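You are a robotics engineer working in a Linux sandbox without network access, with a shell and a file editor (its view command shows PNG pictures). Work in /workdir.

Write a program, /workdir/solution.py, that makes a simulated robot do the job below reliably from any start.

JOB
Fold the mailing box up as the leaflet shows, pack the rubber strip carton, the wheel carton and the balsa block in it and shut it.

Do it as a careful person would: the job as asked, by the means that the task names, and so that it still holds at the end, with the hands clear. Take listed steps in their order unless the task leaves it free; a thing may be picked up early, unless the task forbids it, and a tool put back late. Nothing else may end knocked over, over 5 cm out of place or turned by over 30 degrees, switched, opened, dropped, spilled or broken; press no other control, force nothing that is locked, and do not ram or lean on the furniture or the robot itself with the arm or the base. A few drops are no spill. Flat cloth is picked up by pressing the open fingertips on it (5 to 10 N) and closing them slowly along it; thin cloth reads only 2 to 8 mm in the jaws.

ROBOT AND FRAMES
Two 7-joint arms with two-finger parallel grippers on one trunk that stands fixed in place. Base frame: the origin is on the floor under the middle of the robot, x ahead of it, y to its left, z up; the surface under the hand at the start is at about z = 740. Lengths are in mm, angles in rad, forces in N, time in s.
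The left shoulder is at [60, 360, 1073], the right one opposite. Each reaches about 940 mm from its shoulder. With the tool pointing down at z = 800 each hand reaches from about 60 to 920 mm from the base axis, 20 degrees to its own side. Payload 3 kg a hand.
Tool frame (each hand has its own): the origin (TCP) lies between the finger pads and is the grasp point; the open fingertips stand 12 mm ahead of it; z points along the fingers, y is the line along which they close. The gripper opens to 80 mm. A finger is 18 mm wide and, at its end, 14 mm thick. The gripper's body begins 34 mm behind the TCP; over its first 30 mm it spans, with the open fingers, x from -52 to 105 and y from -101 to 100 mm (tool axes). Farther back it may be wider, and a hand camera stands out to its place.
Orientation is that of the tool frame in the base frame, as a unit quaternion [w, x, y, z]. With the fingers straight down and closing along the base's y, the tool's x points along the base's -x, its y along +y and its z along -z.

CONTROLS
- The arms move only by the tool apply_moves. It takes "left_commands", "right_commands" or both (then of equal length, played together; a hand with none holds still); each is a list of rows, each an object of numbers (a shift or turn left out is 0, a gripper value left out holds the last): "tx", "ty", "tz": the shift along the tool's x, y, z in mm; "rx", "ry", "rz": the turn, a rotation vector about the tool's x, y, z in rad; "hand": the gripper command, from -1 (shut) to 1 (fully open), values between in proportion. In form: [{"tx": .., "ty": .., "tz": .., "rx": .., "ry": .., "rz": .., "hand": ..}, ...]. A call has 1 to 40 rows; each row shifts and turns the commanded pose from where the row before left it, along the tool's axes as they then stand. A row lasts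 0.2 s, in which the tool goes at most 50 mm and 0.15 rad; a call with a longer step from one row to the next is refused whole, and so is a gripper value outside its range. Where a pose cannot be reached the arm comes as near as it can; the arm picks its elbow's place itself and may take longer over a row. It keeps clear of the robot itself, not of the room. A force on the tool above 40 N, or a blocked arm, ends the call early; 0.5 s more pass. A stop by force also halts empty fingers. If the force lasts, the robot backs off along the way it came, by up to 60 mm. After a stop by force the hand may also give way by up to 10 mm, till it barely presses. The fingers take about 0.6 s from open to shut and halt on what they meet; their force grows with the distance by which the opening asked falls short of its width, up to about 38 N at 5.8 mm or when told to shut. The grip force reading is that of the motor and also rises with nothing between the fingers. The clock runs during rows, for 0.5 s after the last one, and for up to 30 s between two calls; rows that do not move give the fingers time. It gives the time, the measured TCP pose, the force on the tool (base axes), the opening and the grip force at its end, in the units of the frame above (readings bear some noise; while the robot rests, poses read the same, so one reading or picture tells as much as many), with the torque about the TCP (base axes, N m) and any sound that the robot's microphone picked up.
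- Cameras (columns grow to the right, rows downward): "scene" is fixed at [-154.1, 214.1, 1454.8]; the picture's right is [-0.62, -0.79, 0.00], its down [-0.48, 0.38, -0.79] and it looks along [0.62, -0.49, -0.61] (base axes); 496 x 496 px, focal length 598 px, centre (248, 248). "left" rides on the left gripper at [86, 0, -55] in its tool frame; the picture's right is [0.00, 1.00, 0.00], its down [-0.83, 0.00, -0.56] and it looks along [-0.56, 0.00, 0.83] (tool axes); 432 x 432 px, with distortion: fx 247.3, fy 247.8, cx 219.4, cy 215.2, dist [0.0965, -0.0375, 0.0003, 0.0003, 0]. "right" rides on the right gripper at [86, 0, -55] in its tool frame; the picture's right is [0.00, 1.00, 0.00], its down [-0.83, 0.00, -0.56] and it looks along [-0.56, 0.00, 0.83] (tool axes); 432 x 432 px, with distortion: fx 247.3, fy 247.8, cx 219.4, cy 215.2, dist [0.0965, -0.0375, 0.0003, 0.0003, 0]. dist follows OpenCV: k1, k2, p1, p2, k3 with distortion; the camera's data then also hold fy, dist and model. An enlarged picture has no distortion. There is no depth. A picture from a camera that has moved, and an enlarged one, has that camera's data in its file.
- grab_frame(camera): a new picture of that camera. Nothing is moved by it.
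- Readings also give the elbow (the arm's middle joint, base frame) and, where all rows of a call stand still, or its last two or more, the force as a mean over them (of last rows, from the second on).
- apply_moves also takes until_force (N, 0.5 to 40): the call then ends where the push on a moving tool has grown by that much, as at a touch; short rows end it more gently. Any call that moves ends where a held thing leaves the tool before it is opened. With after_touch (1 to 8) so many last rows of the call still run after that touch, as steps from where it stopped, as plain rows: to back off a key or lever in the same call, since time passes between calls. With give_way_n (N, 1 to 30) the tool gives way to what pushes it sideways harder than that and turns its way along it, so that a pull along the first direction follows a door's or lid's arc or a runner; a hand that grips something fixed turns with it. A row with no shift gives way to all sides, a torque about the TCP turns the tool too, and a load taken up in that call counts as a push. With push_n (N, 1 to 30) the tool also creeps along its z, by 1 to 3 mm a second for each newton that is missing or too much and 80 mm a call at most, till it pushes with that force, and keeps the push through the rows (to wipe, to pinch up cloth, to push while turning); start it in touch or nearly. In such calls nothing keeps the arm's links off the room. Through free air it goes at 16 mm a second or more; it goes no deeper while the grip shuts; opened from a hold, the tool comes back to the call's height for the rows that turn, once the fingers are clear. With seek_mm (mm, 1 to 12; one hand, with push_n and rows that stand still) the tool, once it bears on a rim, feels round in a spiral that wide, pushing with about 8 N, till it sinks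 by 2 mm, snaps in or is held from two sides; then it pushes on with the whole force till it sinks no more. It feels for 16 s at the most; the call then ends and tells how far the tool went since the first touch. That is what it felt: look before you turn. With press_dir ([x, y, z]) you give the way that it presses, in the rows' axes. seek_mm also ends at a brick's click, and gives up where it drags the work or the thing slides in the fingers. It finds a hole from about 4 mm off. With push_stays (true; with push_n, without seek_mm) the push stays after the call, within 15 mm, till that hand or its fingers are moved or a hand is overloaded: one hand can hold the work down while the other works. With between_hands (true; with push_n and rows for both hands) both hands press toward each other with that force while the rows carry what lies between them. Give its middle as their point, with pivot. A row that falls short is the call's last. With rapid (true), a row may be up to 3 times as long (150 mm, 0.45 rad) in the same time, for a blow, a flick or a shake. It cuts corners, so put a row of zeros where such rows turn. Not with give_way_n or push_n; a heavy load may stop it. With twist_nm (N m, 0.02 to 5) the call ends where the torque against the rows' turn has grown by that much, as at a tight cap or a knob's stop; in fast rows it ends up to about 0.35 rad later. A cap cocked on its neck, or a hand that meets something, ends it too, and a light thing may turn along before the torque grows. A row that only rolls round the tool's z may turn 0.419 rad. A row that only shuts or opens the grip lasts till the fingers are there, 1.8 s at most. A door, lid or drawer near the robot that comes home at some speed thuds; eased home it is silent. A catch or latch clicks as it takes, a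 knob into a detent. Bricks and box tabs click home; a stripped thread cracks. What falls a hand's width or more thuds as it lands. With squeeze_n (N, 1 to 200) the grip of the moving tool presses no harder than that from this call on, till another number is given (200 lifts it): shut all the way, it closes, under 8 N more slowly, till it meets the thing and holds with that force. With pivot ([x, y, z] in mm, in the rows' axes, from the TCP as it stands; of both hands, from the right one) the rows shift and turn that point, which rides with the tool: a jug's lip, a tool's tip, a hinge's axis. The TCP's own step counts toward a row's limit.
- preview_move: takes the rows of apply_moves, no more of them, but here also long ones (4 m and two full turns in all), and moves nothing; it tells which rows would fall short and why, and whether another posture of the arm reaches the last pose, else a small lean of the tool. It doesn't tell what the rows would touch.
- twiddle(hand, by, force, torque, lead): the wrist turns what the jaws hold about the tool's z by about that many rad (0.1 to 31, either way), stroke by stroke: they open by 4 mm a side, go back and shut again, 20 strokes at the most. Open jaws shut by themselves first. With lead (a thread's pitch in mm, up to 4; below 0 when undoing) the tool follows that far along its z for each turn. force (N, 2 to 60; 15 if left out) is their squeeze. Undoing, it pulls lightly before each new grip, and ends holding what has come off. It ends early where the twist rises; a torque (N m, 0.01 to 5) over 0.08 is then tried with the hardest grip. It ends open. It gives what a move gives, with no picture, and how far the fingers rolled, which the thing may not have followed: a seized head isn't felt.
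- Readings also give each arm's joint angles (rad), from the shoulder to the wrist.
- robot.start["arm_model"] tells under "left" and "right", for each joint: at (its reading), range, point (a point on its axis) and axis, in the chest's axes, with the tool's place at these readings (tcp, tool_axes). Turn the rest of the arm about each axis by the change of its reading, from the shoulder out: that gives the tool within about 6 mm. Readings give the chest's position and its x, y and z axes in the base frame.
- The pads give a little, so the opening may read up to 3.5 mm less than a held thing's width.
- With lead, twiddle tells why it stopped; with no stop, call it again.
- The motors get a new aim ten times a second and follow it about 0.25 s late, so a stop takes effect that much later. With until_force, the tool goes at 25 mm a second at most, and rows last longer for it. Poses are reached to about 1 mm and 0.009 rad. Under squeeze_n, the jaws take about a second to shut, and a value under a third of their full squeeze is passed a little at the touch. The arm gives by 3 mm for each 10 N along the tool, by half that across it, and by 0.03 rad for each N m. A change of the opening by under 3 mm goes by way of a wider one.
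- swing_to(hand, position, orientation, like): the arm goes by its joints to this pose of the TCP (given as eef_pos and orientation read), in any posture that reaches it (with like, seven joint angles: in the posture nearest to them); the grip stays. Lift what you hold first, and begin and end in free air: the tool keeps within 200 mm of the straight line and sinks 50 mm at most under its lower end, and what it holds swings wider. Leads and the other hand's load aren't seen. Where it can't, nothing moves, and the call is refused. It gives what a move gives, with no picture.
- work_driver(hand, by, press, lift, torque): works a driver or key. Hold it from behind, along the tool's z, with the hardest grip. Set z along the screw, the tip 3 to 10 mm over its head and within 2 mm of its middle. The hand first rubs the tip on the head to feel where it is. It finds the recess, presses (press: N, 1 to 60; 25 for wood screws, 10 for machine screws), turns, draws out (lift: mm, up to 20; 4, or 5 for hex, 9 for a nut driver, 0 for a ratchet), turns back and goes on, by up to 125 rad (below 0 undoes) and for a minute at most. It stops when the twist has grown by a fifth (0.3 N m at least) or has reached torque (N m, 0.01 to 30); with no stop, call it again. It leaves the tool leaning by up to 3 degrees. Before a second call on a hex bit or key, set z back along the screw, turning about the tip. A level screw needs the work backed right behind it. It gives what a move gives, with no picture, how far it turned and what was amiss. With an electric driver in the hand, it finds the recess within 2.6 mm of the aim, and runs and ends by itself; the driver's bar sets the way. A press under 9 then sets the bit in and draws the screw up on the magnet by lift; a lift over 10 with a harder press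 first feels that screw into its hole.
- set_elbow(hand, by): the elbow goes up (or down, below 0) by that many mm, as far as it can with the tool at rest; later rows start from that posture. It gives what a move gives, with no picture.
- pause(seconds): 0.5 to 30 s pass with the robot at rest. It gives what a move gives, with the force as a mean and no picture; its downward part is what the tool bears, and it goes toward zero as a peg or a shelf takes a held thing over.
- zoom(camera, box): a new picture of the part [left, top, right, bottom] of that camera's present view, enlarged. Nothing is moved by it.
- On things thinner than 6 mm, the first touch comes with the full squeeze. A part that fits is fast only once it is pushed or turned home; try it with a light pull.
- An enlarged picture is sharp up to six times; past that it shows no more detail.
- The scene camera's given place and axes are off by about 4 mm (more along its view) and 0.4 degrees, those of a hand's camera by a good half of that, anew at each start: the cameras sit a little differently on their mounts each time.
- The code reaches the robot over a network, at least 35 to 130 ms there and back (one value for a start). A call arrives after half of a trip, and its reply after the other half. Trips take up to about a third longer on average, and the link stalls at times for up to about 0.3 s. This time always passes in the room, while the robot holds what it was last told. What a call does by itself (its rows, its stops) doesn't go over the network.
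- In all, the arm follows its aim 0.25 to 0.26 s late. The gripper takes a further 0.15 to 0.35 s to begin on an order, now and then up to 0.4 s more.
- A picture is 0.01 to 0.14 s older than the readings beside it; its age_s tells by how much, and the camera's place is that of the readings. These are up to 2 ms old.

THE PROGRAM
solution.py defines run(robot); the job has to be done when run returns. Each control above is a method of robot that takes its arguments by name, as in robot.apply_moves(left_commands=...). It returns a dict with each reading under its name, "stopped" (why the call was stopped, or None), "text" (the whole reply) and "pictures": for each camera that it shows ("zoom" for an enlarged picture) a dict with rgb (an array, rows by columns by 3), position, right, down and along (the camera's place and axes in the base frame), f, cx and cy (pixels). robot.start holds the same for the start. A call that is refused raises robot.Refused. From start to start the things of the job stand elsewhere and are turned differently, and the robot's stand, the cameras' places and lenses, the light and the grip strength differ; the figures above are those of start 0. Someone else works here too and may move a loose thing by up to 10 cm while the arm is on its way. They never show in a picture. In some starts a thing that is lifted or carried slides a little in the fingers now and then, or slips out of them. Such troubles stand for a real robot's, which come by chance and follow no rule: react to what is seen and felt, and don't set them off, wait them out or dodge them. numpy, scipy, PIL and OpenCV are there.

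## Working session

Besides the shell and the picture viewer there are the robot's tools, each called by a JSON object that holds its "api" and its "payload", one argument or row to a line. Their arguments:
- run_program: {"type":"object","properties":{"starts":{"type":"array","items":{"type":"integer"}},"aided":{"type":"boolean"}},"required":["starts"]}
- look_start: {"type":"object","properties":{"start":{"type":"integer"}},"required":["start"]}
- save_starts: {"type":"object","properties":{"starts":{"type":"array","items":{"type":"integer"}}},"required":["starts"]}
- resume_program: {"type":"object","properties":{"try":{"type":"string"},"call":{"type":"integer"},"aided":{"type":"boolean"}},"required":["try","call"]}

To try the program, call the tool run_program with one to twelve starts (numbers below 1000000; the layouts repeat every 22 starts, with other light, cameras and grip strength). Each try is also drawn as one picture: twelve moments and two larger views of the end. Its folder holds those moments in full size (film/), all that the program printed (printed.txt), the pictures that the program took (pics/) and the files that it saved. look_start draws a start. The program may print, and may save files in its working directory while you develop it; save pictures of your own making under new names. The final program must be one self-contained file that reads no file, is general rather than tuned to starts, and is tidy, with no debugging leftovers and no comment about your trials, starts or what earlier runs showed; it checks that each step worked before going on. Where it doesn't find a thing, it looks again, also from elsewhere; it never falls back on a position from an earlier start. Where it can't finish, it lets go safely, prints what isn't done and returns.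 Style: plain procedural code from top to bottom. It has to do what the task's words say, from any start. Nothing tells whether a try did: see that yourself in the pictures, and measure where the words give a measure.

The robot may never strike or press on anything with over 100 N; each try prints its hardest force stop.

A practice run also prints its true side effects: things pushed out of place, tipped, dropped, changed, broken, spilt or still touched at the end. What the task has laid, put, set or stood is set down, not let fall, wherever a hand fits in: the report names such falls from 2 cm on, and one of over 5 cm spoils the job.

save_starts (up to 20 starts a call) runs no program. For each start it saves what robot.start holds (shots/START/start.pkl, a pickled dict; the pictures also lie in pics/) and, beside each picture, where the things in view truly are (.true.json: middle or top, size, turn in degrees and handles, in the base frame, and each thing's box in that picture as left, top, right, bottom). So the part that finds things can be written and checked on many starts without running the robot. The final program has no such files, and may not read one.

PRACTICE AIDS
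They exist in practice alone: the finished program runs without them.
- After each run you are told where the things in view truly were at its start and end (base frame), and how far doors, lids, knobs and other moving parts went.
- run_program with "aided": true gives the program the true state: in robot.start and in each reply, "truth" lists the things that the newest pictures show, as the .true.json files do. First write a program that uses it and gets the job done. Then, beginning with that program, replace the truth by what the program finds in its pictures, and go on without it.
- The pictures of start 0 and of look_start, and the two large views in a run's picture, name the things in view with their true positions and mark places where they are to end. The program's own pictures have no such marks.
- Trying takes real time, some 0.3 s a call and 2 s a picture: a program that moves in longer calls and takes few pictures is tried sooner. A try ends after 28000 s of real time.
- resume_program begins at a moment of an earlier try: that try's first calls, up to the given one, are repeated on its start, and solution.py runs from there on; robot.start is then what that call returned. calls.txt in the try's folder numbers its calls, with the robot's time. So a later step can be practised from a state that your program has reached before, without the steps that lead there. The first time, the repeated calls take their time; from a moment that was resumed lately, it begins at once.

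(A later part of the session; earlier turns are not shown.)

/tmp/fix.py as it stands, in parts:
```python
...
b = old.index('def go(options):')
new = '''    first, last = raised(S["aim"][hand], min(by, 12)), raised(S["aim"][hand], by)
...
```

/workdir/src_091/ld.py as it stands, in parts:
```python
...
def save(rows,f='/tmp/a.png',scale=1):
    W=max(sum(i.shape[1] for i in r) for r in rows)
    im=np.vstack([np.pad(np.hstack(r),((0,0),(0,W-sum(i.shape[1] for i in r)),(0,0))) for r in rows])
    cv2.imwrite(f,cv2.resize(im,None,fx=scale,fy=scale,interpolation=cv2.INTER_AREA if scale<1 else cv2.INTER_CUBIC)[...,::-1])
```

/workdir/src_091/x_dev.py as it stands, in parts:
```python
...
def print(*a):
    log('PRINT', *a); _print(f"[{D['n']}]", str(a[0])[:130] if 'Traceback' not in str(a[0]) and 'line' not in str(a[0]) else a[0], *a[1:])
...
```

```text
truly, at the start (base frame, mm): mailing box middle [621.0, 83.0, 741.0], turned 15.0 degrees; rubber strip carton middle [818.0, -62.0, 754.0], turned 15.0 degrees; mailing box inside top [620.0, 85.0, 743.0], turned 15.0 degrees; wheel carton middle [897.0, -212.0, 753.0], turned -26.0 degrees; balsa block middle [766.0, -232.0, 752.0], turned 70.0 degrees; mailing box left back ear middle [479.0, 149.0, 741.0], turned to 0.0 degrees (shut 90.0, open 0.0); mailing box left lid wing middle [462.0, 248.0, 741.0], turned to 0.0 degrees (shut 90.0, open 0.0); mailing box back wall middle [594.0, 182.0, 741.0], turned to -0.0 degrees (shut 90.0, open 0.0); mailing box lid middle [568.0, 275.0, 741.0], turned to 0.0 degrees (shut 90.0, open 0.0); mailing box left side middle [506.0, 52.0, 741.0], turned to 0.0 degrees (shut 90.0, open 0.0); mailing box lid flap middle [543.0, 363.0, 741.0], turned to 0.0 degrees (shut 90.0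, open 0.0); mailing box right lid wing middle [672.0, 306.0, 741.0], turned to 0.0 degrees (shut 90.0, open 0.0); mailing box right back ear middle [708.0, 213.0, 741.0], turned to 0.0 degrees (shut 90.0, open 0.0); mailing box left front ear middle [534.0, -49.0, 741.0], turned to -0.0 degrees (shut 90.0, open 0.0); mailing box right side middle [736.0, 115.0, 741.0], turned to 0.0 degrees (shut 90.0, open 0.0); mailing box front wall middle [648.0, -15.0, 741.0], turned to -0.0 degrees (shut 90.0, open 0.0)
truly, at the end (base frame, mm): mailing box inside top [592.0, -18.0, 743.0], turned 38.0 degrees; fuselage middle [349.0, 632.0, 797.0], turned -45.0 degrees; wing strut middle [460.0, 582.0, 775.0], turned -45.0 degrees; wing strut middle [486.0, 556.0, 775.0], turned -45.0 degrees; tail fin middle [515.0, 535.0, 770.0], turned -45.0 degrees; wing pylon middle [422.0, 532.0, 756.0], turned -45.0 degrees; propeller unit middle [397.0, 467.0, 771.0], turned -45.0 degrees; thumb nut middle [462.0, 493.0, 751.0], turned 135.0 degrees
truly, parts that move: mailing box left back ear turns from 90 (shut) to 0 (open) degrees: 0 at the start, -19.1 to 159.5 on the way, 89.4 at the end; mailing box left lid wing turns from 90 (shut) to 0 (open) degrees: 0 at the start, 0 to 164.2 on the way, 97.1 at the end; mailing box back wall turns from 90 (shut) to 0 (open) degrees: -0 at the start, -0.1 to 87.5 on the way, 87.4 at the end; mailing box lid turns from 90 (shut) to 0 (open) degrees: 0 at the start, -0.2 to 95.2 on the way, 95.2 at the end; mailing box left side turns from 90 (shut) to 0 (open) degrees: 0 at the start, 0 to 142.8 on the way, 89.7 at the end; mailing box lid flap turns from 90 (shut) to 0 (open) degrees: 0 at the start, 0 to 103.6 on the way, 84.4 at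 the end; mailing box right lid wing turns from 90 (shut) to 0 (open) degrees: 0 at the start, 0 to 164.6 on the way, 97.4 at the end; mailing box right back ear turns from 90 (shut) to 0 (open) degrees: 0 at the start, -8 to 159.7 on the way, 89.4 at the end
The box is packed and shut.

start 156: the program ran to its end; ended at 866 s after 463 calls; force stops 0; side effects: none; picture: runs/091_start156/film.png
truly, at the start (base frame, mm): mailing box middle [523.0, 207.0, 741.0], turned 15.0 degrees; rubber strip carton middle [699.0, -30.0, 754.0], turned 109.0 degrees; mailing box inside top [523.0, 208.0, 743.0], turned 15.0 degrees; wheel carton middle [518.0, -177.0, 753.0], turned -87.0 degrees; balsa block middle [470.0, -57.0, 752.0], turned -93.0 degrees; mailing box back wall middle [498.0, 305.0, 741.0], turned to -0.0 degrees (shut 90.0, open 0.0); mailing box lid middle [474.0, 399.0, 741.0], turned to 0.0 degrees (shut 90.0, open 0.0); mailing box right back ear middle [613.0, 334.0, 741.0], turned to 0.0 degrees (shut 90.0, open 0.0); mailing box right lid wing middle [579.0, 429.0, 741.0], turned to 0.0 degrees (shut 90.0, open 0.0); mailing box right side middle [639.0, 237.0, 741.0], turned to 0.0 degrees (shut 90.0, open 0.0); mailing box left back ear middle [383.0, 275.0, 741.0], turned to 0.0 degrees (shut 90.0, open 0.0); mailing box left lid wing middle [367.0, 374.0, 741.0], turned to 0.0 degrees (shut 90.0, open 0.0); mailing box lid flap middle [451.0, 488.0, 741.0], turned to 0.0 degrees (shut 90.0, open 0.0); polishing cloth middle [493.0, -311.0, 754.0], its own corners [[382.0, -238.0, 755.0], [408.0, -325.0, 741.0], [608.0, -332.0, 741.0], [552.0, -223.0, 741.0]], 38% lying open; mailing box left side middle [408.0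, 177.0, 741.0], turned to 0.0 degrees (shut 90.0, open 0.0); grey sock middle [795.0, -366.0, 749.0], its own corners (two of the hem, then the upper outer ends) [[688.0, -267.0, 750.0], [757.0, -420.0, 750.0], [932.0, -431.0, 750.0], [932.0, -374.0, 752.0]], the middle of its top edge [772.0, -348.0, 746.0], 100% lying open
truly, at the end (base frame, mm): mailing box middle [479.0, 16.0, 741.0], turned -11.0 degrees; mailing box inside top [480.0, 18.0, 743.0], turned -11.0 degrees; dust cover middle [487.0, -512.0, 760.0], its own corners [[569.0, -440.0, 743.0], [596.0, -522.0, 741.0], [381.0, -551.0, 743.0], [507.0, -434.0, 741.0]], 25% lying open; propeller unit middle [661.0, 650.0, 771.0], turned -90.0 degrees
truly, parts that move: mailing box back wall turns from 90 (shut) to 0 (open) degrees: -0 at the start, -0.5 to 87.4 on the way, 87.3 at the end; mailing box lid turns from 90 (shut) to 0 (open) degrees: 0 at the start, -0.2 to 94.6 on the way, 94.6 at the end; mailing box right back ear turns from 90 (shut) to 0 (open) degrees: 0 at the start, -16.6 to 160.1 on the way, 89.4 at the end; mailing box right lid wing turns from 90 (shut) to 0 (open) degrees: 0 at the start, 0 to 164.6 on the way, 97.3 at the end; mailing box right side turns from 90 (shut) to 0 (open) degrees: 0 at the start, 0 to 141.9 on the way, 89.5 at the end; mailing box left back ear turns from 90 (shut) to 0 (open) degrees: 0 at the start, -18.3 to 158.1 on the way, 89.4 at the end; mailing box left lid wing turns from 90 (shut) to 0 (open) degrees: 0 at the start, 0 to 165.2 on the way, 97.7 at the end; mailing box lid flap turns from 90 (shut) to 0 (open) degrees: 0 at the start, 0 to 105.8 on the way, 85 at the end
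The box is packed and shut.

start 157: the program ran to its end; ended at 855 s after 458 calls; force stops 0; side effects: none; picture: runs/091_start157/film.png
truly, at the start (base frame, mm): mailing box middle [547.0, 98.0, 741.0], turned 34.0 degrees; rubber strip carton middle [710.0, -109.0, 754.0], turned 88.0 degrees; mailing box inside top [546.0, 100.0, 743.0], turned 34.0 degrees; wheel carton middle [553.0, -148.0, 753.0], turned -106.0 degrees; balsa block middle [417.0, -87.0, 752.0], turned -142.0 degrees; polishing cloth middle [493.0, -311.0, 754.0], its own corners [[382.0, -238.0, 755.0], [408.0, -325.0, 741.0], [608.0, -332.0, 741.0], [552.0, -223.0, 741.0]], 38% lying open; mailing box right back ear middle [588.0, 249.0, 741.0], turned to 0.0 degrees (shut 90.0, open 0.0); mailing box back wall middle [489.0, 182.0, 741.0], turned to -0.0 degrees (shut 90.0, open 0.0); mailing box right lid wing middle [523.0, 326.0, 741.0], turned to 0.0 degrees (shut 90.0, open 0.0); mailing box lid middle [435.0, 262.0, 741.0], turned to -0.0 degrees (shut 90.0, open 0.0); mailing box right side middle [645.0, 166.0, 741.0], turned to 0.0 degrees (shut 90.0, open 0.0); mailing box lid flap middle [383.0, 338.0, 741.0], turned to 0.0 degrees (shut 90.0, open 0.0); mailing box left back ear middle [392.0, 115.0, 741.0], turned to 0.0 degrees (shut 90.0, open 0.0); mailing box left lid wing middle [343.0, 203.0, 741.0], turned to 0.0 degrees (shut 90.0, open 0.0); mailing box left front ear middle [508.0, -55.0, 741.0], turned to -0.0 degrees (shut 90.0, open 0.0); mailing box left side middle [449.0, 31.0, 741.0], turned to 0.0 degrees (shut 90.0, open 0.0)
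truly, at the end (base frame, mm): mailing box inside top [496.0, 22.0, 743.0], turned -1.0 degrees; dust cover middle [487.0, -512.0, 760.0], its own corners [[569.0, -440.0, 743.0], [596.0, -522.0, 741.0], [381.0, -551.0, 743.0], [507.0, -434.0, 741.0]], 25% lying open
truly, parts that move: mailing box right back ear turns from 90 (shut) to 0 (open) degrees: 0 at the start, -14.9 to 160.6 on the way, 89.4 at the end; mailing box back wall turns from 90 (shut) to 0 (open) degrees: -0 at the start, -0.5 to 87.4 on the way, 87.4 at the end; mailing box right lid wing turns from 90 (shut) to 0 (open) degrees: 0 at the start, 0 to 165.8 on the way, 98 at the end; mailing box lid turns from 90 (shut) to 0 (open) degrees: -0 at the start, -0.2 to 95.2 on the way, 95.2 at the end; mailing box right side turns from 90 (shut) to 0 (open) degrees: 0 at the start, 0 to 141.6 on the way, 89.9 at the end; mailing box lid flap turns from 90 (shut) to 0 (open) degrees: 0 at the start, 0 to 105.3 on the way, 84.5 at the end; mailing box left back ear turns from 90 (shut) to 0 (open) degrees: 0 at the start, -21.1 to 159.4 on the way, 89.4 at the end; mailing box left lid wing turns from 90 (shut) to 0 (open) degrees: 0 at the start, -0.1 to 165.2 on the way, 97.6 at the end
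The box is packed and shut.

start 158: the program ran to its end; ended at 540 s after 314 calls; force stops 10, the hardest at 52 N; side effects: none; picture: runs/091_start158/film.png
truly, at the start (base frame, mm): mailing box middle [387.0, -299.0, 741.0], turned 9.0 degrees; rubber strip carton middle [518.0, -603.0, 754.0], turned 160.0 degrees; mailing box inside top [386.0, -297.0, 743.0], turned 9.0 degrees; wheel carton middle [345.0, -527.0, 753.0], turned -77.0 degrees; balsa block middle [335.0, -656.0, 752.0], turned 127.0 degrees; mailing box right back ear middle [489.0, -181.0, 741.0], turned to 0.0 degrees (shut 90.0, open 0.0); mailing box right lid wing middle [464.0, -83.0, 741.0], turned to 0.0 degrees (shut 90.0, open 0.0); mailing box inner wall middle [410.0, -450.0, 741.0], turned to 0.0 degrees (shut 90.0, open 0.0); box leaflet middle [767.0, -236.0, 873.0], turned -99.0 degrees; mailing box wall top middle [406.0, -425.0, 741.0], turned to -0.0 degrees (shut 90.0, open 0.0); mailing box front wall middle [402.0, -400.0, 741.0], turned to -0.0 degrees (shut 90.0, open 0.0); mailing box left front ear middle [285.0, -420.0, 741.0], turned to -0.0 degrees (shut 90.0, open 0.0); mailing box right side middle [504.0, -281.0, 741.0], turned to 0.0 degrees (shut 90.0, open 0.0); mailing box lid middle [356.0, -103.0, 741.0], turned to 0.0 degrees (shut 90.0, open 0.0); mailing box back wall middle [371.0, -198.0, 741.0], turned to -0.0 degrees (shut 90.0, open 0.0); mailing box right front ear middle [520.0, -384.0, 741.0], turned to -0.0 degrees (shut 90.0, open 0.0)
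truly, at the end (base frame, mm): mailing box middle [448.0, -317.0, 741.0], turned 30.0 degrees; rubber strip carton middle [518.0, -603.0, 754.0], turned 160.0 degrees; mailing box inside top [447.0, -316.0, 743.0], turned 30.0 degrees; wheel carton middle [352.0, -470.0, 753.0], turned -78.0 degrees; balsa block middle [335.0, -656.0, 752.0], turned 127.0 degrees; mailing box left front ear middle [414.0, -457.0, 764.0], turned to -0.4 degrees (shut 90.0, open 0.0); mailing box inner wall middle [524.0, -450.0, 742.0], turned to -0.0 degrees (shut 90.0, open 0.0); mailing box wall top middle [512.0, -428.0, 742.0], turned to -0.0 degrees (shut 90.0, open 0.0); polishing cloth middle [393.0, -811.0, 754.0], its own corners [[282.0, -738.0, 755.0], [308.0, -825.0, 741.0], [508.0, -832.0, 741.0], [452.0, -723.0, 741.0]], 38% lying open; mailing box front wall middle [499.0, -406.0, 742.0], turned to 0.1 degrees (shut 90.0, open 0.0); mailing box left side middle [362.0, -367.0, 764.0], turned to 82.0 degrees (shut 90.0, open 0.0)
truly, parts that move: mailing box right back ear turns from 90 (shut) to 0 (open) degrees: 0 at the start, -7.1 to 0 on the way, -0.5 at the end; mailing box right lid wing turns from 90 (shut) to 0 (open) degrees: 0 at the start, 0 to 0.2 on the way, 0.2 at the end; mailing box inner wall turns from 90 (shut) to 0 (open) degrees: 0 at the start, 0 to 0 on the way, -0 at the end; mailing box wall top turns from 90 (shut) to 0 (open) degrees: -0 at the start, -0 to -0 on the way, -0 at the end; mailing box front wall turns from 90 (shut) to 0 (open) degrees: -0 at the start, -0 to 0.2 on the way, 0.1 at the end; mailing box left front ear turns from 90 (shut) to 0 (open) degrees: -0 at the start, -8.6 to 0.1 on the way, -0.4 at the end; mailing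 box right side turns from 90 (shut) to 0 (open) degrees: 0 at the start, 0 to 137.8 on the way, 81.3 at the end; mailing box lid turns from 90 (shut) to 0 (open) degrees: 0 at the start, -0.2 to 0.1 on the way, -0 at the end
 not get through: stopped in row 4 (right hand): the force on the tool passed its limit at 40 N (the readings are from after the stop); the commanded pose is now the measured one
fold in the left front ear: the right hand did not get through: stopped in row 4 (right hand): the force on the tool passed its limit at 40 N (the readings are from after the stop); the commanded pose is now the measured one
fold in the left front ear: the right hand did not get through: stopped in row 4 (right hand): the force on the tool passed its limit at 40 N (the readings are from after the stop); the commanded pose is now the measured one
fold in the left front ear: the right hand did not get through: stopped in row 4 (right hand): the force on the tool passed its limit at 52 N (the readings are from after the stop); the commanded pose is now the measured one
fold in the left front ear: the right hand did not get through: stopped in row 4 (right hand): the force on the tool passed its limit at 40 N (the readings are from after the stop); the commanded pose is now the measured one
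fold in the left front ear: the right hand did not get through: stopped in row 4 (right hand): the force on the tool passed its limit at 40 N (the readings are from after the stop); the commanded pose is now the measured one
fold in the left front ear: the right hand did not get through: stopped in row 4 (right hand): the force on the tool passed its limit at 42 N (the readings are from after the stop); the commanded pose is now the measured one
fold in the left front ear: the right hand did not get through: stopped in row 4 (right hand): the force on the tool passed its limit at 40 N (the readings are from after the stop); the commanded pose is now the measured one
fold in the left front ear: the right hand did not get through: stopped in row 4 (right hand): the force on the tool passed its limit at 46 N (the readings are from after the stop); the commanded pose is now the measured one
fold in the left front ear: the right hand did not get through: stopped in row 4 (right hand): the force on the tool passed its limit at 48 N (the readings are from after the stop); the commanded pose is now the measured one
Not done: fold in the left front ear, fold in the right front ear, fold in the left back ear, fold in the right back ear, roll in the front wall, pack the rubber strip carton, pack the wheel carton, pack the balsa block, crease the left wing, crease the right wing, crease the flap, shut the lid

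start 159: the program ran to its end; ended at 902 s after 486 calls; force stops 1, the hardest at 40 N; side effects: none; picture: runs/091_start159/film.png
truly, at the start (base frame, mm): mailing box middle [510.0, 197.0, 741.0], turned -17.0 degrees; rubber strip carton middle [663.0, -158.0, 754.0], turned 25.0 degrees; mailing box inside top [510.0, 198.0, 743.0], turned -17.0 degrees; wheel carton middle [496.0, -127.0, 753.0], turned -176.0 degrees; balsa block middle [625.0, -51.0, 752.0], turned 170.0 degrees; mailing box left side middle [395.0, 231.0, 741.0], turned to 0.0 degrees (shut 90.0, open 0.0); mailing box back wall middle [539.0, 294.0, 741.0], turned to -0.0 degrees (shut 90.0, open 0.0); mailing box left back ear middle [425.0, 328.0, 741.0], turned to 0.0 degrees (shut 90.0, open 0.0); mailing box front wall middle [480.0, 99.0, 741.0], turned to -0.0 degrees (shut 90.0, open 0.0); mailing box left front ear middle [366.0, 131.0, 741.0], turned to -0.0 degrees (shut 90.0, open 0.0); mailing box wall top middle [473.0, 74.0, 741.0], turned to -0.0 degrees (shut 90.0, open 0.0); mailing box lid middle [567.0, 386.0, 741.0], turned to 0.0 degrees (shut 90.0, open 0.0); mailing box left lid wing middle [463.0, 421.0, 741.0], turned to 0.0 degrees (shut 90.0, open 0.0); mailing box right side middle [624.0, 162.0, 741.0], turned to 0.0 degrees (shut 90.0, open 0.0); polishing cloth middle [493.0, -311.0, 754.0], its own corners [[382.0, -238.0, 755.0], [408.0, -325.0, 741.0], [608.0, -332.0, 741.0], [552.0, -223.0, 741.0]], 38% lying open; mailing box right back ear middle [653.0, 259.0, 741.0], turned to 0.0 degrees (shut 90.0, open 0.0)
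truly, at the end (base frame, mm): mailing box inside top [462.0, 20.0, 743.0], turned -1.0 degrees; dust cover middle [487.0, -512.0, 760.0], its own corners [[569.0, -440.0, 743.0], [596.0, -522.0, 741.0], [381.0, -551.0, 743.0], [507.0, -434.0, 741.0]], 25% lying open; propeller unit middle [661.0, 650.0, 771.0], turned -90.0 degrees
truly, parts that move: mailing box left side turns from 90 (shut) to 0 (open) degrees: 0 at the start, 0 to 141.2 on the way, 89.8 at the end; mailing box back wall turns from 90 (shut) to 0 (open) degrees: -0 at the start, -0.1 to 87.4 on the way, 87.4 at the end; mailing box left back ear turns from 90 (shut) to 0 (open) degrees: 0 at the start, -14.1 to 159.6 on the way, 89.4 at the end; mailing box front wall turns from 90 (shut) to 0 (open) degrees: -0 at the start, -0 to 90.7 on the way, 89.4 at the end; mailing box left front ear turns from 90 (shut) to 0 (open) degrees: -0 at the start, -14.1 to 150.7 on the way, 89.6 at the end; mailing box wall top turns from 90 (shut) to 0 (open) degrees: -0 at the start, -0 to 98 on the way, 81.1 at the end; mailing box lid turns from 90 (shut) to 0 (open) degrees: 0 at the start, -0.2 to 95.2 on the way, 95.2 at the end; mailing box left lid wing turns from 90 (shut) to 0 (open) degrees: 0 at the start, 0 to 164.3 on the way, 97.2 at the end
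roll in the front wall: the right hand did not get through: stopped in row 2 (right hand): the force on the tool passed its limit at 40 N (the readings are from after the stop); the commanded pose is now the measured one
The box is packed and shut.

start 160: the program ran to its end; ended at 965 s after 517 calls; force stops 0; side effects: none; picture: runs/091_start160/film.png
truly, at the start (base frame, mm): mailing box middle [459.0, -314.0, 741.0], turned 6.0 degrees; rubber strip carton middle [416.0, -618.0, 754.0], turned -166.0 degrees; mailing box inside top [459.0, -312.0, 743.0], turned 6.0 degrees; wheel carton middle [324.0, -628.0, 753.0], turned -174.0 degrees; balsa block middle [573.0, -593.0, 752.0], turned 42.0 degrees; mailing box left front ear middle [352.0, -430.0, 741.0], turned to -0.0 degrees (shut 90.0, open 0.0); propeller unit middle [561.0, 100.0, 771.0], turned -90.0 degrees; mailing box front wall middle [470.0, -415.0, 741.0], turned to -0.0 degrees (shut 90.0, open 0.0); mailing box wall top middle [473.0, -441.0, 741.0], turned to 0.0 degrees (shut 90.0, open 0.0); mailing box inner wall middle [476.0, -466.0, 741.0], turned to 0.0 degrees (shut 90.0, open 0.0); tail fin middle [692.0, 64.0, 770.0], turned -90.0 degrees; thumb nut middle [625.0, 72.0, 751.0], turned 90.0 degrees; mailing box left side middle [341.0, -326.0, 741.0], turned to 0.0 degrees (shut 90.0, open 0.0); wing strut middle [687.0, 100.0, 775.0], turned -90.0 degrees; mailing box right lid wing middle [547.0, -102.0, 741.0], turned to 0.0 degrees (shut 90.0, open 0.0); wing pylon middle [625.0, 128.0, 756.0], turned -90.0 degrees
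truly, at the end (base frame, mm): mailing box inside top [371.0, -322.0, 743.0], turned 0.0 degrees; mailing box wall top middle [371.0, -400.0, 787.0], turned to 81.5 degrees (shut 90.0, open 0.0); mailing box front wall middle [371.0, -403.0, 764.0], turned to 89.4 degrees (shut 90.0, open 0.0); mailing box inner wall middle [371.0, -396.0, 765.0], turned to 97.5 degrees (shut 90.0, open 0.0); mailing box lid flap middle [371.0, -392.0, 763.0], turned to 85.0 degrees (shut 90.0, open 0.0); mailing box lid middle [371.0, -317.0, 784.0], turned to 94.6 degrees (shut 90.0, open 0.0)
truly, parts that move: mailing box left front ear turns from 90 (shut) to 0 (open) degrees: -0 at the start, -13.9 to 150 on the way, 89.6 at the end; mailing box front wall turns from 90 (shut) to 0 (open) degrees: -0 at the start, -0 to 90.7 on the way, 89.4 at the end; mailing box wall top turns from 90 (shut) to 0 (open) degrees: 0 at the start, 0 to 98 on the way, 81.5 at the end; mailing box inner wall turns from 90 (shut) to 0 (open) degrees: 0 at the start, -1.5 to 103.3 on the way, 97.5 at the end; mailing box left side turns from 90 (shut) to 0 (open) degrees: 0 at the start, 0 to 141.1 on the way, 89.5 at the end; mailing box right lid wing turns from 90 (shut) to 0 (open) degrees: 0 at the start, 0 to 166 on the way, 98.4 at the end; mailing box right front ear turns from 90 (shut) to 0 (open) degrees: -0 at the start, -11.4 to 148.6 on the way, 89.6 at the end; mailing box right side turns from 90 (shut) to 0 (open) degrees: 0 at the start, 0 to 139.9 on the way, 89.8 at the end
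The box is packed and shut.

start 161: the program ran to its end; ended at 883 s after 472 calls; force stops 0; side effects: none; picture: runs/091_start161/film.png
truly, at the start (base frame, mm): mailing box middle [571.0, 80.0, 741.0], turned 27.0 degrees; rubber strip carton middle [788.0, 122.0, 754.0], turned -59.0 degrees; mailing box inside top [570.0, 81.0, 743.0], turned 27.0 degrees; wheel carton middle [846.0, -42.0, 753.0], turned 134.0 degrees; balsa block middle [753.0, -106.0, 752.0], turned 84.0 degrees; mailing box right lid wing middle [576.0, 309.0, 741.0], turned to 0.0 degrees (shut 90.0, open 0.0); mailing box left front ear middle [513.0, -67.0, 741.0], turned to -0.0 degrees (shut 90.0, open 0.0); mailing box right back ear middle [630.0, 224.0, 741.0], turned to 0.0 degrees (shut 90.0, open 0.0); mailing box lid middle [480.0, 256.0, 741.0], turned to 0.0 degrees (shut 90.0, open 0.0); box leaflet middle [790.0, 402.0, 873.0], turned -45.0 degrees; mailing box back wall middle [525.0, 170.0, 741.0], turned to -0.0 degrees (shut 90.0, open 0.0); mailing box lid flap middle [438.0, 338.0, 741.0], turned to 0.0 degrees (shut 90.0, open 0.0); mailing box inner wall middle [641.0, -56.0, 741.0], turned to 0.0 degrees (shut 90.0, open 0.0); mailing box wall top middle [630.0, -33.0, 741.0], turned to -0.0 degrees (shut 90.0, open 0.0); mailing box front wall middle [618.0, -10.0, 741.0], turned to -0.0 degrees (shut 90.0, open 0.0); mailing box left side middle [465.0, 25.0, 741.0], turned to 0.0 degrees (shut 90.0, open 0.0)
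truly, at the end (base frame, mm): mailing box inside top [534.0, 60.0, 743.0], turned 29.0 degrees; wing strut middle [415.0, 627.0, 775.0], turned -45.0 degrees; tail fin middle [444.0, 605.0, 770.0], turned -45.0 degrees; wing strut middle [390.0, 653.0, 775.0], turned -45.0 degrees; thumb nut middle [391.0, 564.0, 751.0], turned 135.0 degrees; propeller unit middle [326.0, 538.0, 771.0], turned -45.0 degrees; wing pylon middle [351.0, 603.0, 756.0], turned -45.0 degrees; fuselage middle [278.0, 703.0, 797.0], turned -45.0 degrees
truly, parts that move: mailing box right lid wing turns from 90 (shut) to 0 (open) degrees: 0 at the start, 0 to 167.8 on the way, 99.4 at the end; mailing box left front ear turns from 90 (shut) to 0 (open) degrees: -0 at the start, -17.8 to 151.3 on the way, 89.6 at the end; mailing box right back ear turns from 90 (shut) to 0 (open) degrees: 0 at the start, -6.6 to 158.2 on the way, 89.4 at the end; mailing box lid turns from 90 (shut) to 0 (open) degrees: 0 at the start, -0.2 to 95.2 on the way, 95.2 at the end; mailing box back wall turns from 90 (shut) to 0 (open) degrees: -0 at the start, -0.1 to 87.5 on the way, 87.4 at the end; mailing box lid flap turns from 90 (shut) to 0 (open) degrees: 0 at the start, 0 to 100.9 on the way, 84.5 at the end; mailing box inner wall turns from 90 (shut) to 0 (open) degrees: 0 at the start, -1.5 to 109 on the way, 97.8 at the end; mailing box wall top turns from 90 (shut) to 0 (open) degrees: -0 at the start, -0 to 98 on the way, 81.2 at the end
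pack the rubber strip carton: no safe way for the arms
The box is packed and shut.

start 162: the program ran to its end; ended at 851 s after 462 calls; force stops 0; side effects: none; picture: runs/091_start162/film.png
truly, at the start (base frame, mm): mailing box middle [570.0, 191.0, 741.0], turned 15.0 degrees; rubber strip carton middle [450.0, -222.0, 754.0], turned 86.0 degrees; mailing box inside top [570.0, 193.0, 743.0], turned 15.0 degrees; wheel carton middle [641.0, -182.0, 753.0], turned -121.0 degrees; balsa block middle [498.0, -122.0, 752.0], turned -174.0 degrees; polishing cloth middle [543.0, -361.0, 754.0], its own corners [[432.0, -288.0, 755.0], [458.0, -374.0, 741.0], [658.0, -382.0, 741.0], [602.0, -273.0, 741.0]], 38% lying open; mailing box left back ear middle [430.0, 259.0, 741.0], turned to 0.0 degrees (shut 90.0, open 0.0); mailing box back wall middle [545.0, 290.0, 741.0], turned to -0.0 degrees (shut 90.0, open 0.0); mailing box left side middle [455.0, 161.0, 741.0], turned to 0.0 degrees (shut 90.0, open 0.0); mailing box left lid wing middle [414.0, 359.0, 741.0], turned to 0.0 degrees (shut 90.0, open 0.0); mailing box lid middle [520.0, 383.0, 741.0], turned to 0.0 degrees (shut 90.0, open 0.0); mailing box right back ear middle [660.0, 319.0, 741.0], turned to 0.0 degrees (shut 90.0, open 0.0); mailing box right lid wing middle [625.0, 414.0, 741.0], turned to 0.0 degrees (shut 90.0, open 0.0); mailing box lid flap middle [497.0, 472.0, 741.0], turned to 0.0 degrees (shut 90.0, open 0.0); mailing box left front ear middle [481.0, 61.0, 741.0], turned to -0.0 degrees (shut 90.0, open 0.0); mailing box front wall middle [596.0, 93.0, 741.0], turned to -0.0 degrees (shut 90.0, open 0.0)
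truly, at the end (base frame, mm): mailing box inside top [505.0, -57.0, 743.0], turned 0.0 degrees; dust cover middle [537.0, -562.0, 760.0], its own corners [[619.0, -490.0, 743.0], [646.0, -572.0, 741.0], [431.0, -601.0, 743.0], [557.0, -484.0, 741.0]], 25% lying open; propeller unit middle [711.0, 600.0, 771.0], turned -90.0 degrees
truly, parts that move: mailing box left back ear turns from 90 (shut) to 0 (open) degrees: 0 at the start, -18.3 to 160 on the way, 89.4 at the end; mailing box back wall turns from 90 (shut) to 0 (open) degrees: -0 at the start, -0.1 to 87.4 on the way, 87.4 at the end; mailing box left side turns from 90 (shut) to 0 (open) degrees: 0 at the start, 0 to 142.6 on the way, 89.6 at the end; mailing box left lid wing turns from 90 (shut) to 0 (open) degrees: 0 at the start, -0.1 to 163.3 on the way, 96.4 at the end; mailing box lid turns from 90 (shut) to 0 (open) degrees: 0 at the start, -0.2 to 95.2 on the way, 95.2 at the end; mailing box right back ear turns from 90 (shut) to 0 (open) degrees: 0 at the start, -17.7 to 159.2 on the way, 89.4 at the end; mailing box right lid wing turns from 90 (shut) to 0 (open) degrees: 0 at the start, 0 to 163.9 on the way, 97 at the end; mailing box lid flap turns from 90 (shut) to 0 (open) degrees: 0 at the start, 0 to 102.3 on the way, 84.5 at the end
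pack the balsa block: the left hand did not get through: stopped in row 8 (left hand): the held thing left the tool; the commanded pose is now the measured one
The box is packed and shut.

start 163: the program ran to its end; ended at 874 s after 443 calls; force stops 0; side effects: none; picture: runs/091_start163/film.png
truly, at the start (base frame, mm): mailing box middle [555.0, 170.0, 741.0], turned -6.0 degrees; rubber strip carton middle [435.0, -98.0, 754.0], turned -69.0 degrees; mailing box inside top [555.0, 172.0, 743.0], turned -6.0 degrees; wheel carton middle [573.0, -171.0, 753.0], turned 136.0 degrees; balsa block middle [555.0, -82.0, 752.0], turned 163.0 degrees; mailing box lid middle [574.0, 367.0, 741.0], turned to 0.0 degrees (shut 90.0, open 0.0); mailing box back wall middle [565.0, 271.0, 741.0], turned to -0.0 degrees (shut 90.0, open 0.0); polishing cloth middle [443.0, -361.0, 754.0], its own corners [[332.0, -288.0, 755.0], [358.0, -375.0, 741.0], [558.0, -382.0, 741.0], [502.0, -273.0, 741.0]], 38% lying open; mailing box right lid wing middle [683.0, 359.0, 741.0], turned to 0.0 degrees (shut 90.0, open 0.0); mailing box right back ear middle [683.0, 259.0, 741.0], turned to 0.0 degrees (shut 90.0, open 0.0); mailing box lid flap middle [583.0, 459.0, 741.0], turned to 0.0 degrees (shut 90.0, open 0.0); mailing box left lid wing middle [466.0, 381.0, 741.0], turned to 0.0 degrees (shut 90.0, open 0.0); mailing box left back ear middle [446.0, 283.0, 741.0], turned to 0.0 degrees (shut 90.0, open 0.0); mailing box right side middle [673.0, 158.0, 741.0], turned to 0.0 degrees (shut 90.0, open 0.0); mailing box left side middle [436.0, 182.0, 741.0], turned to 0.0 degrees (shut 90.0, open 0.0); box leaflet middle [827.0, 112.0, 873.0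], turned -97.0 degrees
truly, at the end (base frame, mm): mailing box middle [427.0, -30.0, 741.0], turned -10.0 degrees; mailing box inside top [427.0, -28.0, 743.0], turned -10.0 degrees; dust cover middle [437.0, -562.0, 760.0], its own corners [[519.0, -490.0, 743.0], [546.0, -572.0, 741.0], [331.0, -601.0, 743.0], [457.0, -484.0, 741.0]], 25% lying open; propeller unit middle [611.0, 600.0, 771.0], turned -90.0 degrees; fuselage middle [693.0, 750.0, 797.0], turned -90.0 degrees; wing pylon middle [675.0, 628.0, 756.0], turned -90.0 degrees; thumb nut middle [675.0, 572.0, 751.0], turned 90.0 degrees; polishing cloth middle [443.0, -361.0, 754.0], its own corners [[332.0, -288.0, 755.0], [358.0, -375.0, 741.0], [558.0, -382.0, 741.0], [502.0, -273.0, 741.0]], 38% lying open
truly, parts that move: mailing box lid turns from 90 (shut) to 0 (open) degrees: 0 at the start, -0.2 to 94.6 on the way, 94.6 at the end; mailing box back wall turns from 90 (shut) to 0 (open) degrees: -0 at the start, -0.4 to 87.4 on the way, 87.3 at the end; mailing box right lid wing turns from 90 (shut) to 0 (open) degrees: 0 at the start, 0 to 165.5 on the way, 98 at the end; mailing box right back ear turns from 90 (shut) to 0 (open) degrees: 0 at the start, -19.4 to 160.2 on the way, 89.4 at the end; mailing box lid flap turns from 90 (shut) to 0 (open) degrees: 0 at the start, 0 to 105.5 on the way, 85 at the end; mailing box left lid wing turns from 90 (shut) to 0 (open) degrees: 0 at the start, 0 to 165.9 on the way, 97.9 at the end; mailing box left back ear turns from 90 (shut) to 0 (open) degrees: 0 at the start, -18.2 to 159.9 on the way, 89.6 at the end; mailing box right side turns from 90 (shut) to 0 (open) degrees: 0 at the start, 0 to 143 on the way, 89.5 at the end
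The box is packed and shut.
```

```bash
cd /workdir; sed -n '100,225p' src/l_pack.py; cut -c1-110 runs/091_start158/printed.txt | head -4; python3 - <<'EOF'
import glob, os
from PIL import Image, ImageDraw
W=310
a=sorted(glob.glob('runs/091_start154/pics/*.png')); b=sorted(glob.glob('runs/091_start158/pics/*.png'))
print([os.path.basename(f)[:-4] for f in a[-36:]]); print([os.path.basename(f)[:-4] for f in b])
pics=a[-10:]+b[-5:]+sorted(glob.glob('runs/091_start158/film/*.png'))[-5:]
sheet=Image.new('RGB',(W*5,W*4))
for j,f in enumerate(pics):
    im=Image.open(f).convert('RGB').resize((W,W)); ImageDraw.Draw(im).text((4,4),f[14:17]+' '+os.path.basename(f),fill=(255,0,0)); sheet.paste(im,((j%5)*W,(j//5)*W))
sheet.save('sheet_091f.png')
EOF
```

```text
               for on, down in ((0, 0), (14, 0), (26, 3), (38, 9))]
        options.append(dict(poses=[raised(arc[0], HOVER - height), *arc], rotation=rotation, spare=[name, "bottom"]))
    return options, None


def places_for_thing(name):
    """Places to which a thing can slide without touching anything, the handiest first."""
    now = S["things"][name]
    places = now + np.stack(np.meshgrid(np.arange(-240, 241, 15), np.arange(-240, 241, 15), [0]), -1).reshape(-1, 3)
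    free = distance_from(taken_cells(set(S["things"]) - {name}) | draw_box(S["box"]))
    rim = vec(*[(x, y, 0) for x in (-0.5, 0, 0.5) for y in (-0.5, 0, 0.5)]) * THINGS[name][0]
    rim = to_base(rim, (0, 0, now[2]))[:, :2]
    least = np.minimum(map_at(free, now[:2] + rim) - 3, 8)
    for share in np.linspace(1, 0.1, 10):
        places = places[(map_at(free, (now + share * (places - now))[:, None, :2] + rim) >= least).all(1)]
    places = places[map_at(S["table"], places) > 48]
    reach = np.min([np.hypot(places[:, 0] - 60, places[:, 1] - 360 * side) for side in SIDE.values()], 0)
    cost = np.linalg.norm(places - now, axis=1) + 3 * np.maximum(reach - 720, 0)
    cost += 3 * np.maximum(80 - map_at(free, places), 0) + 2 * np.maximum(150 - map_at(S["clutter"][-1][1], places), 0)
    return best_places(places, cost, now)


def plan_for(name):
    """A way to pack a thing or, where an upright hand cannot take it, a way to shift it to where one can. Or None."""
    chosen, here = choose(*pack_options(name)), S["things"][name]
    if chosen is None and is_in_box(here):
        return choose(*drag_options(name, spot_of(name)))
    for place in places_for_thing(name) if chosen is None else []:
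        S["things"][name] = place
        suits = choose(*pack_options(name))
        S["things"][name] = here
        chosen = suits and (choose(*shift_options(name, place)) or choose(*drag_options(name, place)))
        if chosen:
            break
    return chosen


def is_in_box(place):
    return (abs(to_box(vec(*place[:2], 0))[:2]) < [80, 66]).all()


def sight_thing(name, hand):
    """Finds a thing again from the hand that hovers over it. Tells whether it lies about where it was taken to be."""
    before = S["things"][name]
    place = search_thing(name, [take_picture(hand)], before, 160, 2)
    if place is None:
        find_thing(name, [look_from(before[:2], 440, BASE)])
        return False
    place[2] = before[2] + (place[2] - before[2] + 90) % 180 - 90
    about_there = np.linalg.norm(place - before) < 20
    if not about_there or S["failures"] % 3 < 2:        # a grasp that keeps failing goes by the view from above
        S["things"][name] = place
    return about_there


def take(name, work):
    """Closes the hovering hand on a thing. Gives the pose in which it holds it."""
    hand, grasp = work["hand"], tips_at(work["point"], work["rotation"], S["things"][name])
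    move(hand, [raised(grasp, 28)], grip=work["opening"])
    if move(hand, [grasp], step=5, until_force=5):
        S["bumps"] += list(fingers_beside(name, work["point"], work["rotation"], work["opening"]))
        raise RuntimeError(f"the fingers met something beside the {name}")
    set_grip(hand, 0)
    if not work["across"] - 5 < width_of(hand) < work["opening"] - 5:
        raise RuntimeError(f"the {name} is not between the fingers")
    return grasp


def bring(name, hand, poses):
    """Carries a held thing through poses. Should it slip out, it is looked for under the hand."""
    try:
        move(hand, poses, step=24)
    finally:
        S["things"][name] = vec(*pose_of(hand)[0][:2], S["things"][name][2])
    if width_of(hand) < 20:
        raise RuntimeError(f"the {name} has slipped out")


def set_down(hand, pose, opening):
    move(hand, [raised(pose, -5)], step=3, until_force=3)
    set_grip(hand, opening)
    lift(hand)


def drag(name, work):
    """Draws a thing along with the fingertips pressed lightly on its top. It lags a little behind them."""
    hand, place = work["hand"], S["things"][name]
    press(hand, tips_at(work["point"], work["rotation"], (*place[:2], 0)), 6, 7)
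    S["things"][name] = place + 0.7 * work["way"]
    move(hand, [(S["aim"][hand][0] + work["way"], S["aim"][hand][1])], step=6)
    move(hand, way_down(S["aim"][hand])[1::-1])


def lay_flat(name):
    """Looks straight down on a thing that may have fallen, and tips it over if it stands on a side or an end."""
    for _ in range(8):
        before = S["things"][name]
        pictures = [look_from(before[:2], 280, BASE)]
        S["things"][name] = search_thing(name, pictures, before, 160, 2)
        if S["things"][name] is None:
            S["things"][name] = before
            find_thing(name, pictures)
        if np.linalg.norm((S["things"][name] - before)[:2]) > 15:
            continue
        if S["sizes"][name] == THINGS[name][0]:
            return
        work = get_ready(tip_options, name)[0]
        hand, arc = work["hand"], work["poses"][1:]
        move(hand, [raised(work["poses"][0], -45)], grip=0)
        if not move(hand, [raised(arc[0], THINGS[name][0][2] + 7 - S["sizes"][name][2])], step=4, until_force=2):
            lift(hand)
            return
        bear_down(hand, 7)
        move(hand, [raised(pose, S["aim"][hand][0][2] - arc[0][0][2]) for pose in arc[1:]], step=4)
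        lift(hand)
        find_box()
    raise RuntimeError(f"the {name} does not lie flat")


def put_in_box(name, work, grasp):
    """Lifts a held thing over the wall and sets it down at its spot; if that is not free, back where it lay."""
    hand, (over, put) = work["hand"], work["poses"][-2:]
    bring(name, hand, [raised(grasp, CARRY), over])
    if move(hand, [raised(put, 14)], step=5, until_force=8):
        bring(name, hand, [over, raised(grasp, CARRY), raised(grasp, 14)])
        set_down(hand, grasp, work["opening"])
fold in the left front ear: the right hand did not get through: stopped in row 4 (right hand): the force on th
fold in the left front ear: the right hand did not get through: stopped in row 4 (right hand): the force on th
fold in the left front ear: the right hand did not get through: stopped in row 4 (right hand): the force on th
fold in the left front ear: the right hand did not get through: stopped in row 4 (right hand): the force on th
['386_right', '388_right', '390_right', '393_left', '396_left', '398_left', '402_right', '409_right', '411_right', '414_right', '416_right', '418_right', '420_right', '422_right', '424_right', '426_right', '429_left', '431_left', '434_left', '436_left', '438_left', '440_left', '442_left', '447_right', '454_right', '456_right', '458_right', '460_right', '462_right', '464_right', '467_right', '469_right', '471_right', '474_left', '476_left', '478_left']
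['000_left', '000_right', '000_scene', '008_left', '009_right', '013_left', '017_left', '021_right', '024_right', '027_right', '034_right', '035_left', '082_left', '086_right', '091_left', '096_scene', '103_left', '106_left', '107_right', '160_right', '162_right', '167_left', '171_scene', '177_left', '181_right', '182_left', '195_right', '199_right', '200_left', '214_left', '217_right', '218_left', '234_right', '237_right', '238_left', '250_right', '254_right', '255_left', '268_left', '271_right', '272_left', '285_left', '288_right', '289_left', '303_right', '306_right', '307_left', '320_right', '323_right', '324_left', '337_left', '340_right', '341_left']
```

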